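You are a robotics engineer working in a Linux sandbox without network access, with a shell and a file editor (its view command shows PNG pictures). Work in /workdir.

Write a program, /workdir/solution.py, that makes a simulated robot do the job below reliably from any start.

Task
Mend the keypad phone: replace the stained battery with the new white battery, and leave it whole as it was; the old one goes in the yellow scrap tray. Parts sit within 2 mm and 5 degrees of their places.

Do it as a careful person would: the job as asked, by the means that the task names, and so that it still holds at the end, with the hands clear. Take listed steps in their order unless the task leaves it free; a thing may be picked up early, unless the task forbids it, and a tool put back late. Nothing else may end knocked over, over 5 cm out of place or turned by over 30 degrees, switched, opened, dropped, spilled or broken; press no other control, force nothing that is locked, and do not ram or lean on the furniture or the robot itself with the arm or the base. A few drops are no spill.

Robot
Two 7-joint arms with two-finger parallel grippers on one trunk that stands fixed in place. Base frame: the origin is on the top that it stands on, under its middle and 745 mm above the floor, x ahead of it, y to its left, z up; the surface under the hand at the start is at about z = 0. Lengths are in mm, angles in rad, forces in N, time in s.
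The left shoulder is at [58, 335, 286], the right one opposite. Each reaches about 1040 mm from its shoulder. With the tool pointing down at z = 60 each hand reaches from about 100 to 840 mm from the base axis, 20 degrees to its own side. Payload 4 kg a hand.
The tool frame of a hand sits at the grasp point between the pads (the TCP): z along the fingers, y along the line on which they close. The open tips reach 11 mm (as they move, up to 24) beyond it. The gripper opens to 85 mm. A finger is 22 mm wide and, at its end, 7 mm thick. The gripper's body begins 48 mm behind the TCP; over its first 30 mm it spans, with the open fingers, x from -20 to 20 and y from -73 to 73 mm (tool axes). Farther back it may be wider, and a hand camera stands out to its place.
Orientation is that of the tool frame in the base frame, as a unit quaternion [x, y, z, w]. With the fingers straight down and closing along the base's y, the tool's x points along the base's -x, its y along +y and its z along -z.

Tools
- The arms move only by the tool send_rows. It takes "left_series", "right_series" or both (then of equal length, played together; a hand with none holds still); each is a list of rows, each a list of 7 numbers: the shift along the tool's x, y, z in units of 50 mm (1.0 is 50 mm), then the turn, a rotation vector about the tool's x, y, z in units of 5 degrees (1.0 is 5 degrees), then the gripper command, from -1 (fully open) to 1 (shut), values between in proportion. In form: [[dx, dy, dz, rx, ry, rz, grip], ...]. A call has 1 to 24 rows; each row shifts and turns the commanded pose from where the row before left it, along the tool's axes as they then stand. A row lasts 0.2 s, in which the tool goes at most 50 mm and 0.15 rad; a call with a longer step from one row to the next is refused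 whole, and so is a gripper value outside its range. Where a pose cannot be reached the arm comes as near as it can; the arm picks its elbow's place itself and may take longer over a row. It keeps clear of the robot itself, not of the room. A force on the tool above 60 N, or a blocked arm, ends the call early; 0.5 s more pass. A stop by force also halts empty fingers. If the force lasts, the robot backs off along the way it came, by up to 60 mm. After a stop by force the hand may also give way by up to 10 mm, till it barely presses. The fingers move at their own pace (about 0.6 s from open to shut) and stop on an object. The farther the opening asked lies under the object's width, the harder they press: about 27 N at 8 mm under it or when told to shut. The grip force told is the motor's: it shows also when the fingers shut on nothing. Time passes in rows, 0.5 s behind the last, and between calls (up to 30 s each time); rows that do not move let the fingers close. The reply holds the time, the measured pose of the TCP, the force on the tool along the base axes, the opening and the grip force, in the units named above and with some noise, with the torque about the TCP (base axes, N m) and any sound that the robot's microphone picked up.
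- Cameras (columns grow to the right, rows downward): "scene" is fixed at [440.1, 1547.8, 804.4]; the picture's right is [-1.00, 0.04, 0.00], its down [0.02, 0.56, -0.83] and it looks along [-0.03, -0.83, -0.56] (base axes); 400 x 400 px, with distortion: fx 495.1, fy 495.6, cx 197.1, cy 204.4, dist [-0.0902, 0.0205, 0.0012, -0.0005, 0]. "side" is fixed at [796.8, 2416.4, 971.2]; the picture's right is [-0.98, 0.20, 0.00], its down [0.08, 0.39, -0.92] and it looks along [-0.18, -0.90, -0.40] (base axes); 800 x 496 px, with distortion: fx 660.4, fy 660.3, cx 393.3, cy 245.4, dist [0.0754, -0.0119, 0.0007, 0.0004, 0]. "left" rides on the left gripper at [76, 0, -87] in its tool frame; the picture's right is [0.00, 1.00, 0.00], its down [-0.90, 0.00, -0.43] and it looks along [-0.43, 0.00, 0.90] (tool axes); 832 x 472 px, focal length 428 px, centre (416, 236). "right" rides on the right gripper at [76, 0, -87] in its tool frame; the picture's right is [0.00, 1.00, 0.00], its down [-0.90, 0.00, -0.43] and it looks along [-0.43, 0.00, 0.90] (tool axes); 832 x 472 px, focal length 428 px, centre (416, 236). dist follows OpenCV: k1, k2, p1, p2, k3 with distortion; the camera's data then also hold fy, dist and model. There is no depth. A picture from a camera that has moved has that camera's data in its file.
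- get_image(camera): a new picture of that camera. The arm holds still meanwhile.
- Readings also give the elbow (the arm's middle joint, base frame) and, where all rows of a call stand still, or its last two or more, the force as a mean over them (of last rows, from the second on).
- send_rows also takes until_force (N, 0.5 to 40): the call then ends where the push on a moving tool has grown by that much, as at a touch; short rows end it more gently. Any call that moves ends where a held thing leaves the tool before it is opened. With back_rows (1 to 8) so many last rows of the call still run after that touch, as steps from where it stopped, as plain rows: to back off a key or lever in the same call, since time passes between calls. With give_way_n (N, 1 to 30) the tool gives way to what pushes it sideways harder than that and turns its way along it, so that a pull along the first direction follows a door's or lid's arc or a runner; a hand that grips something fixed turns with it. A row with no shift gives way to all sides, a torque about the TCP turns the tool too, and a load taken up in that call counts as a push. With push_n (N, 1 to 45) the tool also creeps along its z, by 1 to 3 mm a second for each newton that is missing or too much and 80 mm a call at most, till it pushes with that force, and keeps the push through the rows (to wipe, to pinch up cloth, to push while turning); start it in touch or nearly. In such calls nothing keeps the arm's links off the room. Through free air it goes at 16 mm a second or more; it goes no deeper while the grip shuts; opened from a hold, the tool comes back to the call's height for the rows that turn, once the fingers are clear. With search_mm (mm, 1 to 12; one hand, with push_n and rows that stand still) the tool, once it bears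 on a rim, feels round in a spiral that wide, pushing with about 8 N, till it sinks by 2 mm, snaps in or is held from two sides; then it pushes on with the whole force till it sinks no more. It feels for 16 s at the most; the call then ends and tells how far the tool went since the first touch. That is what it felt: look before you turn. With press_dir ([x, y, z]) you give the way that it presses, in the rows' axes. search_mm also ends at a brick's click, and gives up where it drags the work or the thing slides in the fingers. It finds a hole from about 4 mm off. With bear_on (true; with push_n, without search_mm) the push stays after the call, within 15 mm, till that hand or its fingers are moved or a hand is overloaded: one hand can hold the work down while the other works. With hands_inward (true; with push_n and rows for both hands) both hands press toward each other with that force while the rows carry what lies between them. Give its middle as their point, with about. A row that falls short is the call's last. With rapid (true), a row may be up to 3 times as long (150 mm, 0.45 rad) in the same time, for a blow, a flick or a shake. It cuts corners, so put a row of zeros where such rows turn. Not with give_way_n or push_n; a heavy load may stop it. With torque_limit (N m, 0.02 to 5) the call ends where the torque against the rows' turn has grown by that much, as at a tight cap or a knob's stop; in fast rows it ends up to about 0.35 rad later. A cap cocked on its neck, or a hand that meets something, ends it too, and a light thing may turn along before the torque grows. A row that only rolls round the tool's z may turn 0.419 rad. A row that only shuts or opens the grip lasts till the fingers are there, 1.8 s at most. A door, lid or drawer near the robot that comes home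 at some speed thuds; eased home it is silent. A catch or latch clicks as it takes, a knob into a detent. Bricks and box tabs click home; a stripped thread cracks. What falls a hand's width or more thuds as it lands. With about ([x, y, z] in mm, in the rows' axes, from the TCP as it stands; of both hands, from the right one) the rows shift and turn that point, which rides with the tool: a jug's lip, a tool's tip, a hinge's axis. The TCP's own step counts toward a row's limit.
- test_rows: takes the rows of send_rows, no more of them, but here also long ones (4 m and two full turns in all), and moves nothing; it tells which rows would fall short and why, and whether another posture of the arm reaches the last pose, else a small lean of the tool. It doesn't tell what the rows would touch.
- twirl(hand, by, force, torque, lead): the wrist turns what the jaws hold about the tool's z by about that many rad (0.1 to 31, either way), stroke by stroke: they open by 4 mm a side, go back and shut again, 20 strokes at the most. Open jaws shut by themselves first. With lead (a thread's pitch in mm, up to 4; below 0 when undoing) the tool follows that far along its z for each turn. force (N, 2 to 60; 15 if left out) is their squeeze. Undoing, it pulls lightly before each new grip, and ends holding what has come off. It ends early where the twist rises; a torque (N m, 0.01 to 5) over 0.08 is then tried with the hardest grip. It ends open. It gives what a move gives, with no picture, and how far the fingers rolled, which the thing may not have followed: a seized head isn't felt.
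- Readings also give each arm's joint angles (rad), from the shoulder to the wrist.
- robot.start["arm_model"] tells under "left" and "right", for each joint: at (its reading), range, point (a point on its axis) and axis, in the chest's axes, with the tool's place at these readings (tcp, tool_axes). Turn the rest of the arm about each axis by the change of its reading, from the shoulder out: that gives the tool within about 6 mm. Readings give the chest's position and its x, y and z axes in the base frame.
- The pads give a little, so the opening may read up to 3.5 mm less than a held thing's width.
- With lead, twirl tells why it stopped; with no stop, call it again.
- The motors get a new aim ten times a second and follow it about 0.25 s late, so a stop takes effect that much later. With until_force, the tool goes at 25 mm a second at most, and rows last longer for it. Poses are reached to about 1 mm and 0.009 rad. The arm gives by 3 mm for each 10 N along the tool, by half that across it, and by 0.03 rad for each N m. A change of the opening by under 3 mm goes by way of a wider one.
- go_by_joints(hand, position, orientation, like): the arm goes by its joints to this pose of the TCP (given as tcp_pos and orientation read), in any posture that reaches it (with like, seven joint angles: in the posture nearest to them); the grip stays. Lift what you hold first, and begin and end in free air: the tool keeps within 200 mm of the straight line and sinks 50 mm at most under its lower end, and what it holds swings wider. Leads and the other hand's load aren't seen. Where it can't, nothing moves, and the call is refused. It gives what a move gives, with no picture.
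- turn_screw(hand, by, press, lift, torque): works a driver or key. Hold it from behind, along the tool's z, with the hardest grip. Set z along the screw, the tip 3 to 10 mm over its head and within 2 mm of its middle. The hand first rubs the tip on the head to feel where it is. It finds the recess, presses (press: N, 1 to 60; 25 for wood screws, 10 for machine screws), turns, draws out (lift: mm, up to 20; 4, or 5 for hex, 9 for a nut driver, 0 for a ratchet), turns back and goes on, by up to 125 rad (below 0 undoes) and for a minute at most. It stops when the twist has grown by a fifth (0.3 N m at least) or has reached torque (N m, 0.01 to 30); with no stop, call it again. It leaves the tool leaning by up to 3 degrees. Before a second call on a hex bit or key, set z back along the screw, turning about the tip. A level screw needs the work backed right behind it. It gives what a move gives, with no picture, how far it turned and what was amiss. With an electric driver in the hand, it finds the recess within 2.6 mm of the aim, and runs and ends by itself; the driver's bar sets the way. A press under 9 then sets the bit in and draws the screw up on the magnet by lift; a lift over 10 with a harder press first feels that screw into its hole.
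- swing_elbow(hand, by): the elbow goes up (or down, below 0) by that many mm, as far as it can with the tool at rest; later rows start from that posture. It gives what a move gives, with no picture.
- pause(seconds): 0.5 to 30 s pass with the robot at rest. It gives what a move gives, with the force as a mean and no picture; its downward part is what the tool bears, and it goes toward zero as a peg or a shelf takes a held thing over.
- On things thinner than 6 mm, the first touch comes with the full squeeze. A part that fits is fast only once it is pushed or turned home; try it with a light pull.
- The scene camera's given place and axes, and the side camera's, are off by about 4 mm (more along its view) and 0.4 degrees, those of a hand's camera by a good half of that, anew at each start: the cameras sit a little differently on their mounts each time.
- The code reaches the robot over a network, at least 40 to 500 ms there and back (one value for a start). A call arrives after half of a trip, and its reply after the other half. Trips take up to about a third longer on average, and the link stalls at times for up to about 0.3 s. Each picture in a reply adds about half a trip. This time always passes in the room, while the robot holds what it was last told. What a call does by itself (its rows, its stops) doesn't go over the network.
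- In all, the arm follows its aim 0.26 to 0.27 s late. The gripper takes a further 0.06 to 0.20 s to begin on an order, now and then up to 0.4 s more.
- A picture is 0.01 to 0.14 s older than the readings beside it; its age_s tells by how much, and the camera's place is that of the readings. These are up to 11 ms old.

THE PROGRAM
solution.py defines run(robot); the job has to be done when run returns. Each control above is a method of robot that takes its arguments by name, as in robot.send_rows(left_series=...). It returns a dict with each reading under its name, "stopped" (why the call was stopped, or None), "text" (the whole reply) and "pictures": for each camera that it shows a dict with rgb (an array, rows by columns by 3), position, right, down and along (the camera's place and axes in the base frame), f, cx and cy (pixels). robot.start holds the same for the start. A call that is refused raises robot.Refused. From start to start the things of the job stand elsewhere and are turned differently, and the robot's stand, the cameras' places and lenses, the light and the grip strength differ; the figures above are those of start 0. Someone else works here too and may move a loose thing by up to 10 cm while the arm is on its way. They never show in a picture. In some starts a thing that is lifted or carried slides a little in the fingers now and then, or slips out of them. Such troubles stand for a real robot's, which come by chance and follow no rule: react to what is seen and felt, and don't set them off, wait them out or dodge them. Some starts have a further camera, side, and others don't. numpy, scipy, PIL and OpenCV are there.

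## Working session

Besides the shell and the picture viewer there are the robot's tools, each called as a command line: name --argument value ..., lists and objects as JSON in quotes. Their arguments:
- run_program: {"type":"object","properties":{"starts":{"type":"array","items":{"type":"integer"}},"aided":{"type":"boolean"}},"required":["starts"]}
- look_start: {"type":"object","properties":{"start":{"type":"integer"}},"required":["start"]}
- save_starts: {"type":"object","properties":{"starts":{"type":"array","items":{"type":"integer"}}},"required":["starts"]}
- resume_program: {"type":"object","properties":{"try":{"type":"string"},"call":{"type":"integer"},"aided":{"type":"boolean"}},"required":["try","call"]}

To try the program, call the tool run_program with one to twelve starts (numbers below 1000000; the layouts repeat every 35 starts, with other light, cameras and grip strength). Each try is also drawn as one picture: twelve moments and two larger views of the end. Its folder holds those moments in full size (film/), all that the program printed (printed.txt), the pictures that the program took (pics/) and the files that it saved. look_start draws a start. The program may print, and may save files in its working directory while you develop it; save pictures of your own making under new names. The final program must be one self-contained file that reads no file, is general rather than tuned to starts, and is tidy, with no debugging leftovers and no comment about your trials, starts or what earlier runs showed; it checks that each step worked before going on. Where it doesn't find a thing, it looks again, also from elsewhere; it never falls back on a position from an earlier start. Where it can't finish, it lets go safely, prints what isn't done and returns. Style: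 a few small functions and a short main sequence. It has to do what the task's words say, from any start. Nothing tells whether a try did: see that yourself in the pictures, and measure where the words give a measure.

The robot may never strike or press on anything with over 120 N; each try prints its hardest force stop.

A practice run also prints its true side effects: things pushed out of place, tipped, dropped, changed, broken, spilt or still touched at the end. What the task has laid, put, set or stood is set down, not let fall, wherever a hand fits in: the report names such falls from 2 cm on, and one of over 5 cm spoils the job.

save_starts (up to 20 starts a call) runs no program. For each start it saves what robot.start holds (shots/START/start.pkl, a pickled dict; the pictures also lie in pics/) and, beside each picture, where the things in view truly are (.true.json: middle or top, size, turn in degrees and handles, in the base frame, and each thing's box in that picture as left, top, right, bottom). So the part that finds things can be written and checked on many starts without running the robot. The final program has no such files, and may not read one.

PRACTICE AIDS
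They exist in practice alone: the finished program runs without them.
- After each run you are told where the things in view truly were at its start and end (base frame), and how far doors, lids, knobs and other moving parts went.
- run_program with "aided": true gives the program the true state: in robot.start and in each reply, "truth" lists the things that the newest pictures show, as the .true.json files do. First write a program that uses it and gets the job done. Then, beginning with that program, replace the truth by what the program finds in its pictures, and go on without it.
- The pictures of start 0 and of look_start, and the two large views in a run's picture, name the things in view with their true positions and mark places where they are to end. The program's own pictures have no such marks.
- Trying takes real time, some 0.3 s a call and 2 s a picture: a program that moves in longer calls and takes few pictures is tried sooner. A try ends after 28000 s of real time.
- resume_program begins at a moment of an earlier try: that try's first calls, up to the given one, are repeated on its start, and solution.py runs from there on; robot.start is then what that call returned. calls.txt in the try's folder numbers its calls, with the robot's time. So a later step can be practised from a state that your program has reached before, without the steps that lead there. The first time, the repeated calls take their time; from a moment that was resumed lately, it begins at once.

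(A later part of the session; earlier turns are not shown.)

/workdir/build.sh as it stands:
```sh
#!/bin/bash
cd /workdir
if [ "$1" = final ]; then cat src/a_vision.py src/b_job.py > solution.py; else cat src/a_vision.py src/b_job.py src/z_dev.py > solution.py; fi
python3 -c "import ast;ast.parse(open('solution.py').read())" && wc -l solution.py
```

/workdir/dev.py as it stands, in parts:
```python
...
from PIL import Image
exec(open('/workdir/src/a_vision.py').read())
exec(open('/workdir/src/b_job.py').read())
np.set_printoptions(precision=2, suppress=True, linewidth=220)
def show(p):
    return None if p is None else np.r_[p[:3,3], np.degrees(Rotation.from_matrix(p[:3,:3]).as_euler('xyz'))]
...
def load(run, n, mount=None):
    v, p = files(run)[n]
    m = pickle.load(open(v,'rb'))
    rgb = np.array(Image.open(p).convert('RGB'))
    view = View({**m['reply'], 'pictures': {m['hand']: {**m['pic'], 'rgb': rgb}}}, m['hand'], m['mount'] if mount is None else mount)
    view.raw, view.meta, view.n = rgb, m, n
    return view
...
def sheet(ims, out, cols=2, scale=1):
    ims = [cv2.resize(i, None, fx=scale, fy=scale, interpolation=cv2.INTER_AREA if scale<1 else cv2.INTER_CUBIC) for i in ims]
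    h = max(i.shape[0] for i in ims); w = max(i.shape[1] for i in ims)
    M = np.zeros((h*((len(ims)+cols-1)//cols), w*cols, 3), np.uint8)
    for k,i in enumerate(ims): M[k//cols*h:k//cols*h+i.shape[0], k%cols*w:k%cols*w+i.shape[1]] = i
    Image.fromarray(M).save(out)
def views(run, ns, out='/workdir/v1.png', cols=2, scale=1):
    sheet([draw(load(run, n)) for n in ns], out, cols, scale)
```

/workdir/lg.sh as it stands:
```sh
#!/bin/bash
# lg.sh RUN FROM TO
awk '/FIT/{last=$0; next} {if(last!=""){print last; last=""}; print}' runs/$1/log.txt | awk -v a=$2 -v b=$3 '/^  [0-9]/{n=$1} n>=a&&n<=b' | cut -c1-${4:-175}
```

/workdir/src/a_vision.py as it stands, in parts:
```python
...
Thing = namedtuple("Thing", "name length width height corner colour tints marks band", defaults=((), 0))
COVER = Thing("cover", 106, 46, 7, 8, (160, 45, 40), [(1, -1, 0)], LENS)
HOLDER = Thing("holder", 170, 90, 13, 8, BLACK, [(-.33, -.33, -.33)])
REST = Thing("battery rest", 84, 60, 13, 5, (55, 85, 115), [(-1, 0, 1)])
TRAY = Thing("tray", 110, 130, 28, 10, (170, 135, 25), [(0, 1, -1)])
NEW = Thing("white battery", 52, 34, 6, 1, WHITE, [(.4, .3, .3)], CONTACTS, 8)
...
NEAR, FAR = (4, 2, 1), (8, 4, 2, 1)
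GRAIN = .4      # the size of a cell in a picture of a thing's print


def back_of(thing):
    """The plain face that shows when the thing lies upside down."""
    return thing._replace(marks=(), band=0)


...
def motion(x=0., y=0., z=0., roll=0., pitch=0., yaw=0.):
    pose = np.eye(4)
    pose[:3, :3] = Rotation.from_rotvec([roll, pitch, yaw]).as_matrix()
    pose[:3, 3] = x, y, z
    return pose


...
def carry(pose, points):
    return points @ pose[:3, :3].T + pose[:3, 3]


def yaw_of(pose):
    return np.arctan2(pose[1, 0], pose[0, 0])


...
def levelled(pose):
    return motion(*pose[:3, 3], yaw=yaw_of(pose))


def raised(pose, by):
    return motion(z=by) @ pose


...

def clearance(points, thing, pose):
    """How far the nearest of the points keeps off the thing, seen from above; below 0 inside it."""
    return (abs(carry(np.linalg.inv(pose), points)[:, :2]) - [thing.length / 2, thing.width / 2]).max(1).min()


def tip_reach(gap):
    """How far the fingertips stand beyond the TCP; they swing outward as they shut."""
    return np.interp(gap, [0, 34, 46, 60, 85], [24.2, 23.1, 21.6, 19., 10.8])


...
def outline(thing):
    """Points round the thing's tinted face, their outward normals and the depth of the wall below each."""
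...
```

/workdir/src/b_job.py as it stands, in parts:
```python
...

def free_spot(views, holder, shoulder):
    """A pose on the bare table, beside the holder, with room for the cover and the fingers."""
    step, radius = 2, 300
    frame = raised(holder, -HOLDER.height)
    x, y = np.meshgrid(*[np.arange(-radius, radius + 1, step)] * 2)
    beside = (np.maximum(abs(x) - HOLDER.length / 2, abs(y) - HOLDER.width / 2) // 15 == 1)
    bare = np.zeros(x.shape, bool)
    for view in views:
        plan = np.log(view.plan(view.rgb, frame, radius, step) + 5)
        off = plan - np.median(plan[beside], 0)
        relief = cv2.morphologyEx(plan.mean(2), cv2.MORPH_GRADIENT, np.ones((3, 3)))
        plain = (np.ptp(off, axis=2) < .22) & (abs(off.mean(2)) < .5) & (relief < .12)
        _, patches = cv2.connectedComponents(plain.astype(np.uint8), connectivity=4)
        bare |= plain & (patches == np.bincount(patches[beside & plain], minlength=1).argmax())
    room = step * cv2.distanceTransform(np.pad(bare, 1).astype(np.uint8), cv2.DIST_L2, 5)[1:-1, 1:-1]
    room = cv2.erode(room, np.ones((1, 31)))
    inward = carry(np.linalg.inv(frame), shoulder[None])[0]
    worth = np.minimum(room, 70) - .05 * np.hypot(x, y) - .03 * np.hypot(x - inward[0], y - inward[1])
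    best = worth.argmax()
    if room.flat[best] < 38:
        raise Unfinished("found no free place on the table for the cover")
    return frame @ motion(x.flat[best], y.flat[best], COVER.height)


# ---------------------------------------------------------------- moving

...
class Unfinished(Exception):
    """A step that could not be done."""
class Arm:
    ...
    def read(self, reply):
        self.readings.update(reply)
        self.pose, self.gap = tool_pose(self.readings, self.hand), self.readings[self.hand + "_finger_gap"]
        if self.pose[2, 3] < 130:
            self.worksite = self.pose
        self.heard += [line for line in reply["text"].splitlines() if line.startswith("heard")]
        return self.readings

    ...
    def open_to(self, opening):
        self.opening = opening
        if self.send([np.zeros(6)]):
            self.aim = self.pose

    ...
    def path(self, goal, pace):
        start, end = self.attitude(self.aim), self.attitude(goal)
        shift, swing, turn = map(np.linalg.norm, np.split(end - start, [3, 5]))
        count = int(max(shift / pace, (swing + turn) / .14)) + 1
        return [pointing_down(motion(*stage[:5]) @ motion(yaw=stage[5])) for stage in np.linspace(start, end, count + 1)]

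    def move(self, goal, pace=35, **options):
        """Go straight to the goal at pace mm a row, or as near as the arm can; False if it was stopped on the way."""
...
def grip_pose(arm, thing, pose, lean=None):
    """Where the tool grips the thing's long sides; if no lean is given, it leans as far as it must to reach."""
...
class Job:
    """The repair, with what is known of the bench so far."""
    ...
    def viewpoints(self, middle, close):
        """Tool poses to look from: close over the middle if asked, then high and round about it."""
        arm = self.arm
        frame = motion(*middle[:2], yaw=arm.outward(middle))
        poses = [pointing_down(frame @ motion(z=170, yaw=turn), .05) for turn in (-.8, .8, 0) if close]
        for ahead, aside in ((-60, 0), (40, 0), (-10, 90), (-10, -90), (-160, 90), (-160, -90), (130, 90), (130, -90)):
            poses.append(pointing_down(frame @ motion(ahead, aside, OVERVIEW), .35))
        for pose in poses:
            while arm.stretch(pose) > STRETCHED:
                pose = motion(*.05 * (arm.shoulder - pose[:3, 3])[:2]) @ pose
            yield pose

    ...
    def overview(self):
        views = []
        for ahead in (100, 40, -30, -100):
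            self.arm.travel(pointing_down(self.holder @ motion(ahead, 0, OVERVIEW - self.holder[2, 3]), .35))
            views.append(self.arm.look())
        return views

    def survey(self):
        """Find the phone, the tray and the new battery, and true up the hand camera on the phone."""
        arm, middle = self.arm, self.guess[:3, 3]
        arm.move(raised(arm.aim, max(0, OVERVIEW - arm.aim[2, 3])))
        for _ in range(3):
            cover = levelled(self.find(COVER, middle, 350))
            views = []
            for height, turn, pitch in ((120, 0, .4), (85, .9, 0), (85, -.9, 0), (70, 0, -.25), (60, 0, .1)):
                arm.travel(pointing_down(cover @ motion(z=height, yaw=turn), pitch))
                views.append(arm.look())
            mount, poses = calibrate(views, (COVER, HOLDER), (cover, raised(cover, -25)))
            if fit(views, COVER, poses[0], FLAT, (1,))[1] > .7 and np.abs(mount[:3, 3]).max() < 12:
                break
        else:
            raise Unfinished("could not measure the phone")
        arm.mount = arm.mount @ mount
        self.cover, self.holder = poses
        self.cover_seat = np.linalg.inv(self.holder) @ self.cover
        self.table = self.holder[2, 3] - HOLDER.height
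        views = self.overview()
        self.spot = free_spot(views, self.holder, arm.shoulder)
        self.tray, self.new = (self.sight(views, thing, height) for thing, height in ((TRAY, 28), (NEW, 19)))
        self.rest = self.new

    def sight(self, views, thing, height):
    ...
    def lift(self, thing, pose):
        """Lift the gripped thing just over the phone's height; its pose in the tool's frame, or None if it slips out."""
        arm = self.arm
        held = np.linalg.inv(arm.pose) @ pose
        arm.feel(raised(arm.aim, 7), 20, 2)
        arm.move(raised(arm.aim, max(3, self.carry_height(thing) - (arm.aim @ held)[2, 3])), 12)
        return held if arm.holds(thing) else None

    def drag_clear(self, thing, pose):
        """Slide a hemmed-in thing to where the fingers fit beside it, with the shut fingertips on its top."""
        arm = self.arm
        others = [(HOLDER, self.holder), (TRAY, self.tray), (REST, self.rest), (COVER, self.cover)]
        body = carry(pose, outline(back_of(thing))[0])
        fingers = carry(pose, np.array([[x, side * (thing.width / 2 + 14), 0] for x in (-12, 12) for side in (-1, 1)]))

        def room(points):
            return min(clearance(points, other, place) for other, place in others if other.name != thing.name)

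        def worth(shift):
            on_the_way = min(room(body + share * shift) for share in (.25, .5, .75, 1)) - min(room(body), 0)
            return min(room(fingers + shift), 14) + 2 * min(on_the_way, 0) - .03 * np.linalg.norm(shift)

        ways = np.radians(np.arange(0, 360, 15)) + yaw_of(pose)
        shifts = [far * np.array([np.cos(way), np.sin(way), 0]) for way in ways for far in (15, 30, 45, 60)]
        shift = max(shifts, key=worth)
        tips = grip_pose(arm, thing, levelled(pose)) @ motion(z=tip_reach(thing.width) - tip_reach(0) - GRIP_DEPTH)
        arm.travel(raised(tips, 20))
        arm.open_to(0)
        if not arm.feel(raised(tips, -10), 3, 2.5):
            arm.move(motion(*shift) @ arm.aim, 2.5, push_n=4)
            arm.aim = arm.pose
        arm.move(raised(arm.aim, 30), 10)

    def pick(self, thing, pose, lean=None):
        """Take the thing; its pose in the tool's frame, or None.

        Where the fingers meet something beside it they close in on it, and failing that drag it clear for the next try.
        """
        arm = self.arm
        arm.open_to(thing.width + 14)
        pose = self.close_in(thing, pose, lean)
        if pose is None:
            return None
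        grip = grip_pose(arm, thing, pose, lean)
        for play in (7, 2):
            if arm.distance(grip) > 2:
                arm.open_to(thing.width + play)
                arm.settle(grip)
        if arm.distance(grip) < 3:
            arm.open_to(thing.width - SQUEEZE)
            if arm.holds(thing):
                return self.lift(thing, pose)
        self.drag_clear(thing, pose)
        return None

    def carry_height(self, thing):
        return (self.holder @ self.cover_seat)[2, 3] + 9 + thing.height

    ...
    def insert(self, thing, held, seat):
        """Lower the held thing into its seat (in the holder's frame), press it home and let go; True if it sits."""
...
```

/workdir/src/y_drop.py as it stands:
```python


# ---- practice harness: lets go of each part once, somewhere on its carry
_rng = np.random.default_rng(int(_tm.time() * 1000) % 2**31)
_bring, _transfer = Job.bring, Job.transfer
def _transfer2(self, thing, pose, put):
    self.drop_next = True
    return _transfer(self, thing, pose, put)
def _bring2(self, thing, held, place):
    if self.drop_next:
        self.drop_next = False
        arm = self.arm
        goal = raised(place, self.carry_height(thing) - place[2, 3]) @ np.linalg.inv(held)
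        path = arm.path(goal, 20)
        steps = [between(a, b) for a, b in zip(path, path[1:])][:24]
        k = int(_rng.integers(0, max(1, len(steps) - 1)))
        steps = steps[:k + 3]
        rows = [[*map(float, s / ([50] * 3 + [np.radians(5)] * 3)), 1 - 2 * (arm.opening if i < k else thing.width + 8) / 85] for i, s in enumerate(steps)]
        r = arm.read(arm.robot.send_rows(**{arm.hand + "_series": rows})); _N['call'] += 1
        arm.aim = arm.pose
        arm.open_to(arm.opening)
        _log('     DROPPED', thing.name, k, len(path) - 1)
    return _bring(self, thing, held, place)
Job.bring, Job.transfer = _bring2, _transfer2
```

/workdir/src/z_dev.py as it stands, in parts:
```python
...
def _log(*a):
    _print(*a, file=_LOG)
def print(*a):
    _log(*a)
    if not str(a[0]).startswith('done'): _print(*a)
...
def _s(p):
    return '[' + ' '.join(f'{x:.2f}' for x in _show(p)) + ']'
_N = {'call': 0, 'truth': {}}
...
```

```bash
cd /workdir && python3 -c "
from dev import *
views('027_start9',[197,205,229,253,301,397], scale=.8)"; grep -n "SPOT\|FOUND cover\|FIT cover" runs/027_start9/log.txt | tail -40 | cut -c1-170
```

```text
772:     FIT cover [446, 451] free4 match 0.35 [309.78 436.46 2.82 0.00 0.00 43.71] TRUE [341.0, 691.0, 4.0] -109.0 0
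773:     FIT cover [446, 451] free4 match 0.33 [309.73 436.82 3.29 0.00 0.00 43.93] TRUE [341.0, 691.0, 4.0] -109.0 0
774:     FIT cover [446, 451] free6 match 0.36 [309.78 436.80 5.16 4.24 0.43 43.42] TRUE [341.0, 691.0, 4.0] -109.0 0
775:     FIT cover [446, 451] free6 match 0.30 [310.36 439.00 14.95 18.39 -3.00 45.32] TRUE [341.0, 691.0, 4.0] -109.0 0
776:     FIT cover [446, 451] free4 match 0.15 [310.63 443.15 32.59 0.00 0.00 46.16] TRUE [341.0, 691.0, 4.0] -109.0 0
777:     FIT cover [446, 451] free4 match 0.29 [303.95 436.06 32.80 0.00 0.00 -134.98] TRUE [341.0, 691.0, 4.0] -109.0 0
778:     FIT cover [446, 451] free4 match 0.27 [303.84 435.94 32.83 0.00 0.00 -134.96] TRUE [341.0, 691.0, 4.0] -109.0 0
779:     FIT cover [446, 451] free6 match 0.17 [303.21 435.66 29.72 9.02 -5.44 -135.25] TRUE [341.0, 691.0, 4.0] -109.0 0
780:     FIT cover [446, 451] free6 match 0.29 [299.40 428.28 16.31 -4.28 -25.37 -137.71] TRUE [341.0, 691.0, 4.0] -109.0 0
781:     FIT cover [446, 451] free4 match 0.29 [303.72 435.82 32.25 0.00 0.00 -134.78] TRUE [341.0, 691.0, 4.0] -109.0 0
782:     FIT cover [446, 451] free4 match 0.35 [296.29 424.93 9.04 0.00 0.00 -135.04] TRUE [341.0, 691.0, 4.0] -109.0 0
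783:     FIT cover [446, 451] free6 match 0.40 [298.42 429.97 24.87 5.29 -12.35 -135.73] TRUE [341.0, 691.0, 4.0] -109.0 0
784:     FIT cover [446, 451] free6 match 0.26 [299.04 431.59 28.79 12.50 -28.51 -138.11] TRUE [341.0, 691.0, 4.0] -109.0 0
785:     FIT cover [446, 451] free4 match 0.33 [309.68 436.81 3.35 0.00 0.00 43.91] TRUE [341.0, 691.0, 4.0] -109.0 0
786:     FIT cover [446, 451] free4 match 0.33 [309.65 436.80 3.36 0.00 0.00 43.94] TRUE [341.0, 691.0, 4.0] -109.0 0
787:     FIT cover [446, 451] free4 match 0.32 [309.71 436.81 3.25 0.00 0.00 44.00] TRUE [341.0, 691.0, 4.0] -109.0 0
788:     FIT cover [446, 451] free6 match 0.32 [309.79 436.97 3.58 0.44 -0.86 44.35] TRUE [341.0, 691.0, 4.0] -109.0 0
789:     FIT cover [446, 451] free6 match 0.33 [309.82 436.77 3.78 1.65 -0.11 43.91] TRUE [341.0, 691.0, 4.0] -109.0 0
790:     FIT cover [446, 451] free4 match 0.34 [309.65 436.72 3.27 0.00 0.00 43.87] TRUE [341.0, 691.0, 4.0] -109.0 0
791:     FIT cover [446, 451] free4 match 0.33 [309.68 436.81 3.35 0.00 0.00 43.91] TRUE [341.0, 691.0, 4.0] -109.0 0
792:     FIT cover [446, 451] free6 match 0.35 [309.83 436.80 3.92 1.78 0.14 43.70] TRUE [341.0, 691.0, 4.0] -109.0 0
793:     FIT cover [446, 451] free6 match 0.34 [309.90 436.93 4.14 2.20 -0.22 43.94] TRUE [341.0, 691.0, 4.0] -109.0 0
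796:     FIT cover [448, 451, 453] free4 match 1.00 [341.48 691.67 7.18 0.00 0.00 70.71] TRUE [341.0, 691.0, 4.0] -109.0 0
797:     FIT cover [448, 451, 453] free4 match 1.00 [341.48 691.67 7.18 0.00 0.00 70.71] TRUE [341.0, 691.0, 4.0] -109.0 0
798:     FIT cover [451, 453] free4 match 1.00 [341.56 691.65 6.74 0.00 0.00 70.73] TRUE [341.0, 691.0, 4.0] -109.0 0
799:     FIT cover [451, 453] free4 match 1.00 [341.56 691.65 6.75 0.00 0.00 70.73] TRUE [341.0, 691.0, 4.0] -109.0 0
800:     FOUND cover [341.56 691.65 6.75 0.00 0.00 70.73] TRUE [341.0, 691.0, 4.0] -109.0 0
805:     FIT cover [457] free4 match 1.00 [341.31 691.17 7.56 0.00 0.00 70.73] TRUE [341.0, 691.0, 4.0] -109.0 0
808:     FIT cover [457, 459] free4 match 1.00 [341.18 691.26 7.80 0.00 0.00 70.72] TRUE [341.0, 691.0, 4.0] -109.0 0
812:     FIT cover [462] free4 match 1.00 [341.10 691.62 8.02 0.00 0.00 70.75] TRUE [341.0, 691.0, 4.0] -109.0 0
823:     FIT cover [470, 472] free4 match 1.00 [377.14 640.67 6.82 0.00 0.00 65.72] TRUE [377.0, 641.0, 4.0] -114.0 0
824:     FIT cover [470, 472] free4 match 1.00 [377.14 640.67 6.82 0.00 0.00 65.72] TRUE [377.0, 641.0, 4.0] -114.0 0
825:     FIT cover [470, 472] free4 match 1.00 [377.17 640.70 6.91 0.00 0.00 65.73] TRUE [377.0, 641.0, 4.0] -114.0 0
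826:     FIT cover [470, 472] free4 match 1.00 [377.17 640.70 6.91 0.00 0.00 65.73] TRUE [377.0, 641.0, 4.0] -114.0 0
827:     FOUND cover [377.17 640.70 6.91 0.00 0.00 65.73] TRUE [377.0, 641.0, 4.0] -114.0 0
832:     FIT cover [476] free4 match 1.00 [377.02 640.49 7.45 0.00 0.00 65.72] TRUE [377.0, 641.0, 4.0] -114.0 0
835:     FIT cover [476, 478] free4 match 1.00 [377.12 640.48 7.63 0.00 0.00 65.74] TRUE [377.0, 641.0, 4.0] -114.0 0
839:     FIT cover [481] free4 match 1.00 [377.06 640.57 7.61 0.00 0.00 65.73] TRUE [377.0, 641.0, 4.0] -114.0 0
847:     FIT cover [487] free4 match 1.00 [462.70 520.88 56.29 0.00 0.00 45.02] TRUE [463.0, 521.0, 52.0] -135.0 0
857:     FIT cover [495] free4 match 1.00 [463.08 519.78 38.87 0.00 0.00 44.99] TRUE [463.0, 520.0, 35.0] -135.0 0
```

View /workdir/v1.png

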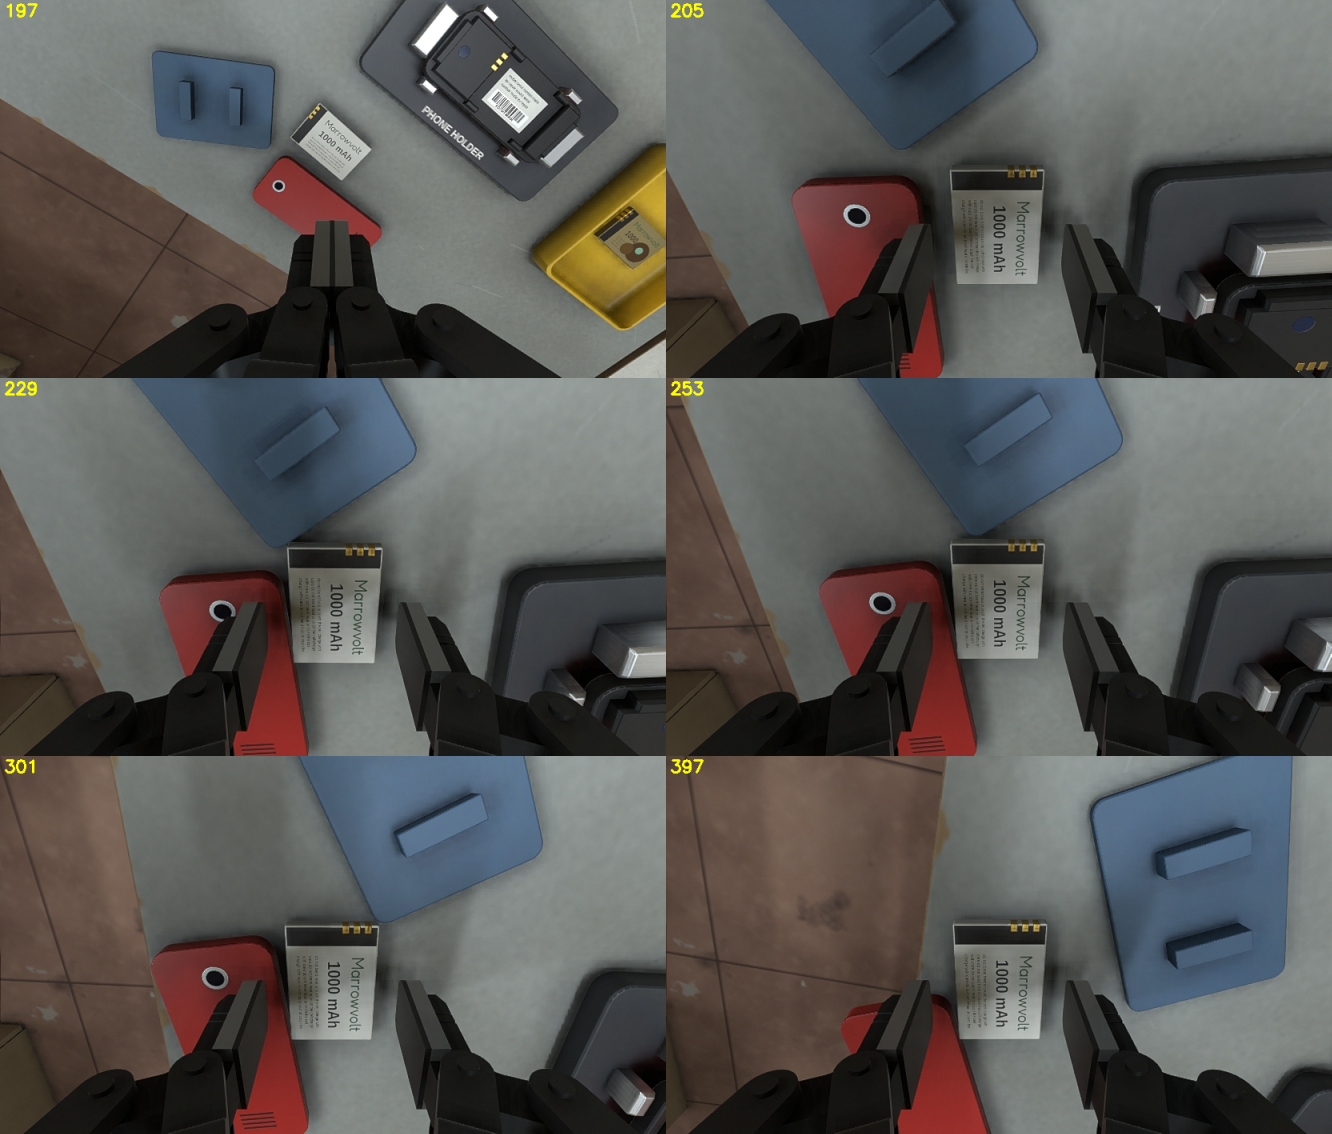

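```bash
cd /workdir && grep -n "SPOT" runs/027_start9/log.txt; ./lg.sh 027_start9 100 130 170 | grep "FIT cover\|locate\|set_down"; ./lg.sh 027_start9 60 96 170 | grep -v "LOOK\|travel"; python3 -c "
from dev import *
views('027_start9',[130,138,173,175], scale=.8)"; for r in runs/02[1457]_start*; do grep -c "gap 0\.[0-9] *$" $r/log.txt >/dev/null; n=$(grep -c "open_to<drag_clear" $r/log.txt); [ $n -gt 0 ] && echo -n "$r:$n "; done
```

```text
33:     SPOT [351.29 575.19 7.57 0.00 0.00 44.87] [-40. 118.]
     FIT cover [99, 101] free4 match 1.00 [389.00 572.21 7.63 0.00 0.00 44.12] TRUE [389.0, 572.0, 4.0] -136.0 0
     FIT cover [103] free4 match 1.00 [389.01 572.15 7.68 0.00 0.00 44.08] TRUE [389.0, 572.0, 4.0] -136.0 0
  108 t209.4 feel<set_down<lay<lay_cover_aside n9 352.8 576.0 30.5 -0.0 -0.1 44.7 f 1 gap 45.8 
  109 t211.6 feel<set_down<lay<lay_cover_aside n10 352.1 574.8 24.2 -0.0 -0.1 44.7 f 1 gap 45.8 ['stopped in row 7 TOUCH']
  110 t212.8 open_to<let_go<set_down<lay<lay_cover_aside n1 352.1 574.9 24.2 -0.0 -0.1 44.7 f 1 gap 58.0 
  111 t214.2 let_go<set_down<lay<lay_cover_aside n3 351.3 575.7 63.9 0.0 -0.3 44.7 f 1 gap 58.0 
  112 LOOK locate<lay_cover_aside 
     FIT cover [112] free4 match 1.00 [351.71 574.82 7.74 0.00 0.00 44.79] TRUE [352.0, 575.0, 4.0] -135.0 0
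  60 t130.8 feel<settle<pick n7 397.2 549.8 35.2 -0.3 -0.0 44.8 f 2 gap 48.3 ['stopped in row 3 TOUCH']
  63 t134.3 open_to<drag_clear<pick n1 397.4 549.4 51.1 0.5 0.0 44.7 f 0 gap 0.0 
  64 t137.4 feel<drag_clear<pick n13 396.7 549.6 31.3 0.5 0.0 44.7 f 1 gap 0.0 ['stopped in row 11 TOUCH']
  65 t140.6 drag_clear<pick n12 381.6 575.9 31.1 0.4 -0.0 44.7 f 4 gap 0.0 
  66 t142.2 drag_clear<pick n4 382.4 574.7 60.0 0.5 0.0 44.7 f 0 gap 0.0 
     FIT cover [69, 71] free4 match 1.00 [389.45 564.89 7.19 0.00 0.00 44.98] TRUE [389.0, 565.0, 4.0] -135.0 0
     FOUND cover [389.45 564.89 7.19 0.00 0.00 44.98] TRUE [389.0, 565.0, 4.0] -135.0 0
  72 t153.9 open_to<pick n1 383.5 574.0 168.4 0.0 -2.9 82.3 f 1 gap 60.4 
     FIT cover [75] free4 match 1.00 [389.27 565.15 7.63 0.00 0.00 44.97] TRUE [389.0, 565.0, 4.0] -135.0 0
  76 t160.5 feel<close_in<pick n8 390.2 564.2 37.7 0.1 -0.0 45.0 f 1 gap 60.4 
     FIT cover [75, 77] free4 match 1.00 [389.23 565.27 7.82 0.00 0.00 44.96] TRUE [389.0, 565.0, 4.0] -135.0 0
  78 t163.3 feel<close_in<pick n6 389.8 564.2 26.9 0.1 -0.0 45.0 f 1 gap 60.4 ['stopped in row 6 TOUCH']
  79 t164.5 feel<settle<close_in<pick n2 389.9 564.6 26.6 -0.2 -0.2 44.9 f 5 gap 60.8 
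  80 t165.5 feel<settle<close_in<pick n1 389.8 564.7 26.5 -0.3 -0.1 44.9 f 7 gap 60.8 
  81 t166.6 feel<settle<close_in<pick n1 389.8 564.7 26.5 -0.6 -0.1 44.8 f 10 gap 61.1 
  82 t167.6 feel<settle<close_in<pick n1 389.9 565.1 26.5 -0.3 0.1 44.5 f 11 gap 61.6 
  83 t168.6 feel<settle<close_in<pick n1 389.8 565.2 26.4 -0.5 0.1 44.4 f 13 gap 61.6 
     FIT cover [84] free4 match 1.00 [389.20 565.16 7.62 0.00 0.00 44.97] TRUE [389.0, 565.0, 4.0] -135.0 0
  85 t170.6 open_to<pick n1 391.9 565.8 29.7 0.2 -0.2 44.6 f 20 gap 35.3 
  87 t173.5 open_to<drag_clear<pick n1 386.8 566.3 43.3 0.9 0.3 44.9 f 2 gap 0.0 
  88 t175.7 feel<drag_clear<pick n9 388.3 565.4 31.3 0.2 0.2 45.0 f 1 gap 0.0 ['stopped in row 7 TOUCH']
  89 t177.7 drag_clear<pick n6 384.3 580.5 31.1 0.2 0.2 44.9 f 4 gap 0.0 
  90 t179.3 drag_clear<pick n4 383.7 580.8 61.0 0.2 0.2 45.0 f 1 gap 0.0 
     FIT cover [93, 95] free4 match 1.00 [389.12 572.00 7.25 0.00 0.00 44.11] TRUE [389.0, 572.0, 4.0] -136.0 0
     FOUND cover [389.12 572.00 7.25 0.00 0.00 44.11] TRUE [389.0, 572.0, 4.0] -136.0 0
  96 t191.3 open_to<pick n1 383.0 580.9 168.4 -0.1 -2.9 82.9 f 1 gap 60.9 
runs/021_start21:2 runs/021_start23:1 runs/021_start28:2 runs/021_start29:3 runs/021_start6:1 runs/024_start0:1 runs/024_start11:1 runs/024_start12:2 runs/024_start29:1 runs/024_start3:2 runs/025_start12:1 runs/025_start14:1 runs/025_start17:3 runs/025_start19:1 runs/025_start20:1 runs/025_start25:2 runs/025_start3:3 runs/025_start6:1 runs/027_start1:1 runs/027_start20:2 runs/027_start3:1 runs/027_start31:1 runs/027_start9:12 Traceback (most recent call last):
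  File "<string>", line 3, in <module>
    views('027_start9',[130,138,173,175], scale=.8)
    ~~~~~^^^^^^^^^^^^^^^^^^^^^^^^^^^^^^^^^^^^^^^^^^
  File "/workdir/dev.py", line 34, in views
    sheet([draw(load(run, n)) for n in ns], out, cols, scale)
                ~~~~^^^^^^^^
  File "/workdir/dev.py", line 14, in load
    v, p = files(run)[n]
           ~~~~~~~~~~^^^
KeyError: 130
```

View /workdir/v1.png

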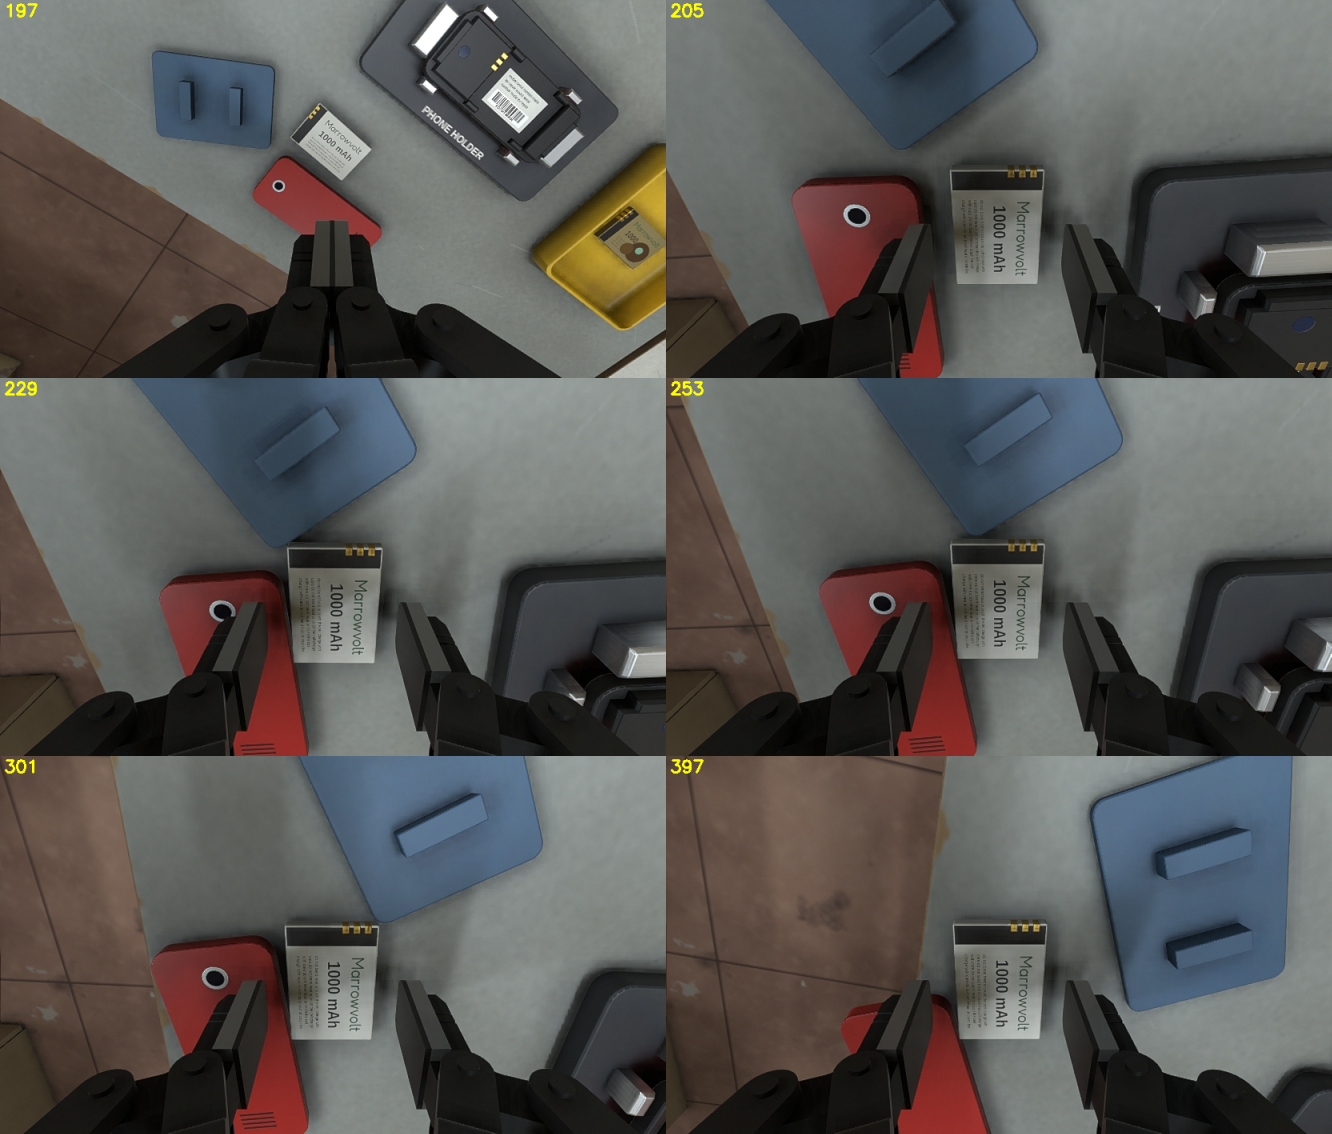

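```bash
cd /workdir && python3 - <<'E'
a=open('src/a_vision.py').read(); b=open('src/b_job.py').read()
def rep(s,o,n):
    assert s.count(o)==1,o
    return s.replace(o,n)
i=b.index('def free_spot'); j=b.index('# ---------------------------------------------------------------- moving')
b=b[:i]+'''def bare_table(views, holder):
    """A grid (x, y) in the holder's frame, and where the views show bare table on it."""
    x, y = np.meshgrid(*[np.arange(-BENCH, BENCH + 1, CELL)] * 2)
    beside = (np.maximum(abs(x) - HOLDER.length / 2, abs(y) - HOLDER.width / 2) // 15 == 1)
    bare = np.zeros(x.shape, bool)
    for view in views:
        plan = np.log(view.plan(view.rgb, raised(holder, -HOLDER.height), BENCH, CELL) + 5)
        off = plan - np.median(plan[beside], 0)
        relief = cv2.morphologyEx(plan.mean(2), cv2.MORPH_GRADIENT, np.ones((3, 3)))
        plain = (np.ptp(off, axis=2) < .22) & (abs(off.mean(2)) < .5) & (relief < .12)
        _, patches = cv2.connectedComponents(plain.astype(np.uint8), connectivity=4)
        bare |= plain & (patches == np.bincount(patches[beside & plain], minlength=1).argmax())
    return x, y, bare


def depth_in(patch):
    """How far inside the patch each cell of the grid lies."""
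    return CELL * cv2.distanceTransform(np.pad(patch, 1).astype(np.uint8), cv2.DIST_L2, 5)[1:-1, 1:-1]


def free_spot(views, holder, shoulder):
    """A pose on the bare table, beside the holder, with room for the cover and the fingers."""
    x, y, bare = bare_table(views, holder)
    room = cv2.erode(depth_in(bare), np.ones((1, 31)))
    inward = carry(np.linalg.inv(holder), shoulder[None])[0]
    worth = np.minimum(room, 70) - .05 * np.hypot(x, y) - .03 * np.hypot(x - inward[0], y - inward[1])
    best = worth.argmax()
    if room.flat[best] < 38:
        raise Unfinished("found no free place on the table for the cover")
    return holder @ motion(x.flat[best], y.flat[best], COVER.height - HOLDER.height)


def way_clear(views, holder, thing, pose):
    """The shift that takes a hemmed-in thing over bare table to where the fingers fit beside it."""
    x, y, bare = bare_table(views, holder)
    local = levelled(np.linalg.inv(holder) @ pose)
    own = (abs(carry(np.linalg.inv(local), np.dstack([x, y, 0 * x]))[..., :2])
           < [thing.length / 2 + 8, thing.width / 2 + 8]).all(2)
    bare |= own & ((abs(x) > HOLDER.length / 2) | (abs(y) > HOLDER.width / 2))
    rooms = depth_in(bare) - depth_in(~bare)
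    body = carry(local, outline(back_of(thing))[0])
    fingers = carry(local, np.array([[end, side * (thing.width / 2 + 14), 0] for end in (-12, 12) for side in (-1, 1)]))

    def room(points):
        return cv2.remap(rooms, np.float32(points[None, :, :2] + BENCH) / CELL, None, cv2.INTER_LINEAR).min()

    def worth(shift):
        on_the_way = min(room(body + share * shift) for share in (.25, .5, .75, 1)) - min(room(body), 0)
        return min(room(fingers + shift), 12) + 2 * min(on_the_way, 0) - .03 * np.linalg.norm(shift)

    ways = np.radians(np.arange(0, 360, 15)) + yaw_of(local)
    shifts = [far * np.array([np.cos(way), np.sin(way), 0]) for way in ways for far in (15, 30, 45, 60)]
    return holder[:3, :3] @ max(shifts, key=worth)


'''+b[j:]
i=b.index('        arm = self.arm\n        others = '); j=b.index('        tips = grip_pose(arm, thing, levelled(pose))')
b=b[:i]+'''        arm = self.arm
        shift = way_clear(self.overview(), self.holder, thing, pose)
'''+b[j:]
b=rep(b,'        self.rest = self.new\n','')
i=a.index('def clearance'); j=a.index('def tip_reach')
a=a[:i]+a[j:]
a=rep(a,'''REST = Thing("battery rest", 84, 60, 13, 5, (55, 85, 115), [(-1, 0, 1)])
''','')
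a=rep(a,'''GRAIN = .4      # the size of a cell in a picture of a thing's print
''','''GRAIN = .4              # the size of a cell in a picture of a thing's print
CELL, BENCH = 2, 300    # the size of a cell in the map of the table, and the map's reach from the holder
''')
open('src/a_vision.py','w').write(a); open('src/b_job.py','w').write(b)
E
cat >> src/z_dev.py <<'E'
_way = way_clear
def way_clear(views, holder, thing, pose):
    shift = _way(views, holder, thing, pose)
    _pk.dump({'n': [v.n for v in views], 'holder': holder, 'thing': tuple(thing), 'pose': pose, 'shift': shift}, open(f"way{_N['call']:03d}.pkl", 'wb'))
    _log('     WAY', thing.name, _s(pose), shift)
    return shift
E
cat > t_way.py <<'E'
import sys
from dev import *
ims=[]
for f in sorted(glob.glob(f'runs/{sys.argv[1]}*/way*.pkl')):
    d=pickle.load(open(f,'rb')); run=f.split('/')[1]; thing=Thing(*d['thing'])
    vs=[load(run,n) for n in d['n']]; holder=d['holder']; pose=d['pose']
    x,y,bare=bare_table(vs,holder)
    shift=way_clear(vs,holder,thing,pose)
    plan=vs[2].plan(vs[2].raw, raised(holder,-13), 300, 1).copy()
    m=cv2.resize(bare.astype(np.uint8),(601,601),interpolation=cv2.INTER_NEAREST)>0
    plan[m]=(plan[m]*.6+[0,80,0]).astype(np.uint8)
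    for p,c in ((pose,(0,255,255)),(motion(*d['shift'])@pose,(255,0,255)),(motion(*shift)@pose,(255,255,0))):
        for u in carry(np.linalg.inv(holder)@p, outline(back_of(thing))[0]): cv2.circle(plan,(int(u[0]+300),int(u[1]+300)),1,c,-1)
    c=(np.linalg.inv(holder)@pose)[:2,3].astype(int)+300
    plan=np.pad(plan,((150,150),(150,150),(0,0)))[c[1]:c[1]+300,c[0]:c[0]+300][::-1].copy()
    cv2.putText(plan,run[4:]+' '+f[-7:-4],(5,15),0,.5,(255,255,0),1); ims.append(plan)
    print(run,f[-7:-4],thing.name,show(pose),d['shift'],shift)
sheet(ims,'v1.png',4)
E
grep -n "REST\|self.rest\|clearance" src/*.py; python3 - <<'E'
import sys; sys.path.insert(0,'/workdir')
from dev import *
import re
for run in ('027_start9','027_start1','027_start12'):
    L=open(f'/workdir/runs/{run}/log.txt').read()
    ns=[int(n) for n in re.findall(r'(\d+) LOOK overview',L)]
    cal=[float(v) for v in re.findall(r"CAL.*'\[(.*?)\]'\]",L)[-1].split()]
    holder=motion(*cal[:3],yaw=np.radians(cal[5]))
    vs=[load(run,n) for n in ns[:4]]
    print(run, re.findall('SPOT.*',L), show(free_spot(vs,holder,np.array([58,335*np.sign(holder[1,3]),286.]))))
    print(way_clear(vs,holder,NEW,holder@motion(40,64,-7)), holder[:3,:3].T@way_clear(vs,holder,NEW,holder@motion(40,64,-7)))
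E
cat src/y_drop.py | head -3; ./build.sh && cat src/y_drop.py >> solution.py
```

```text
027_start9 ['SPOT [351.29 575.19 7.57 0.00 0.00 44.87] [-40. 118.]'] [351.29 575.2    7.57   0.     0.    44.87]
[-7.7 29.   0. ] [15.   25.98  0.  ]
027_start1 ['SPOT [680.83 -316.82 6.22 0.00 0.00 -45.09] [-40. 118.]'] [ 680.83 -316.81    6.22    0.      0.    -45.09]
[21.25 21.18  0.  ] [-0. 30.  0.]
027_start12 ['SPOT [349.41 572.92 7.94 0.00 0.00 45.24] [-42. 118.]'] [349.41 572.91   7.94   0.     0.    45.24]
[-7.89 28.94  0.  ] [15.   25.98  0.  ]


# ---- practice harness: lets go of each part once, somewhere on its carry
927 solution.py
```

```bash
cd /workdir && python3 - <<'E'
b=open('src/b_job.py').read()
o='''                return self.lift(thing, pose)
        self.drag_clear'''
assert b.count(o)==1
b=b.replace(o,'''                return self.lift(thing, pose)
            arm.open_to(arm.gap + 4)
        self.drag_clear''')
open('src/b_job.py','w').write(b)
E
cat > src/y_beside.py <<'E'


# ---- practice harness: lets go of each part once, close beside the holder
_rng = np.random.default_rng(int(_tm.time() * 1000) % 2**31)
_bring, _transfer = Job.bring, Job.transfer
def _transfer2(self, thing, pose, put):
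    self.drop_next = True
    return _transfer(self, thing, pose, put)
def _bring2(self, thing, held, place):
    if self.drop_next:
        self.drop_next = False
        arm = self.arm
        goal = raised(place, self.carry_height(thing) - place[2, 3]) @ np.linalg.inv(held)
        path = arm.path(goal, 2)
        want = _rng.uniform(-6, 6)
        def _clear(tool):
            p = carry(np.linalg.inv(self.holder) @ tool @ held, outline(back_of(thing))[0])
            return (abs(p[:, :2]) - [85, 45]).max(1).min()
        at = min(path, key=lambda t: abs(_clear(t) - want))
        arm.move(at, 20)
        o = arm.opening
        arm.open_to(thing.width + 8)
        arm.open_to(o)
        _log('     DROPPED', thing.name, round(_clear(at), 1))
    return _bring(self, thing, held, place)
Job.bring, Job.transfer = _bring2, _transfer2
E
./build.sh && cat src/y_beside.py >> solution.py
```

```text
928 solution.py
```

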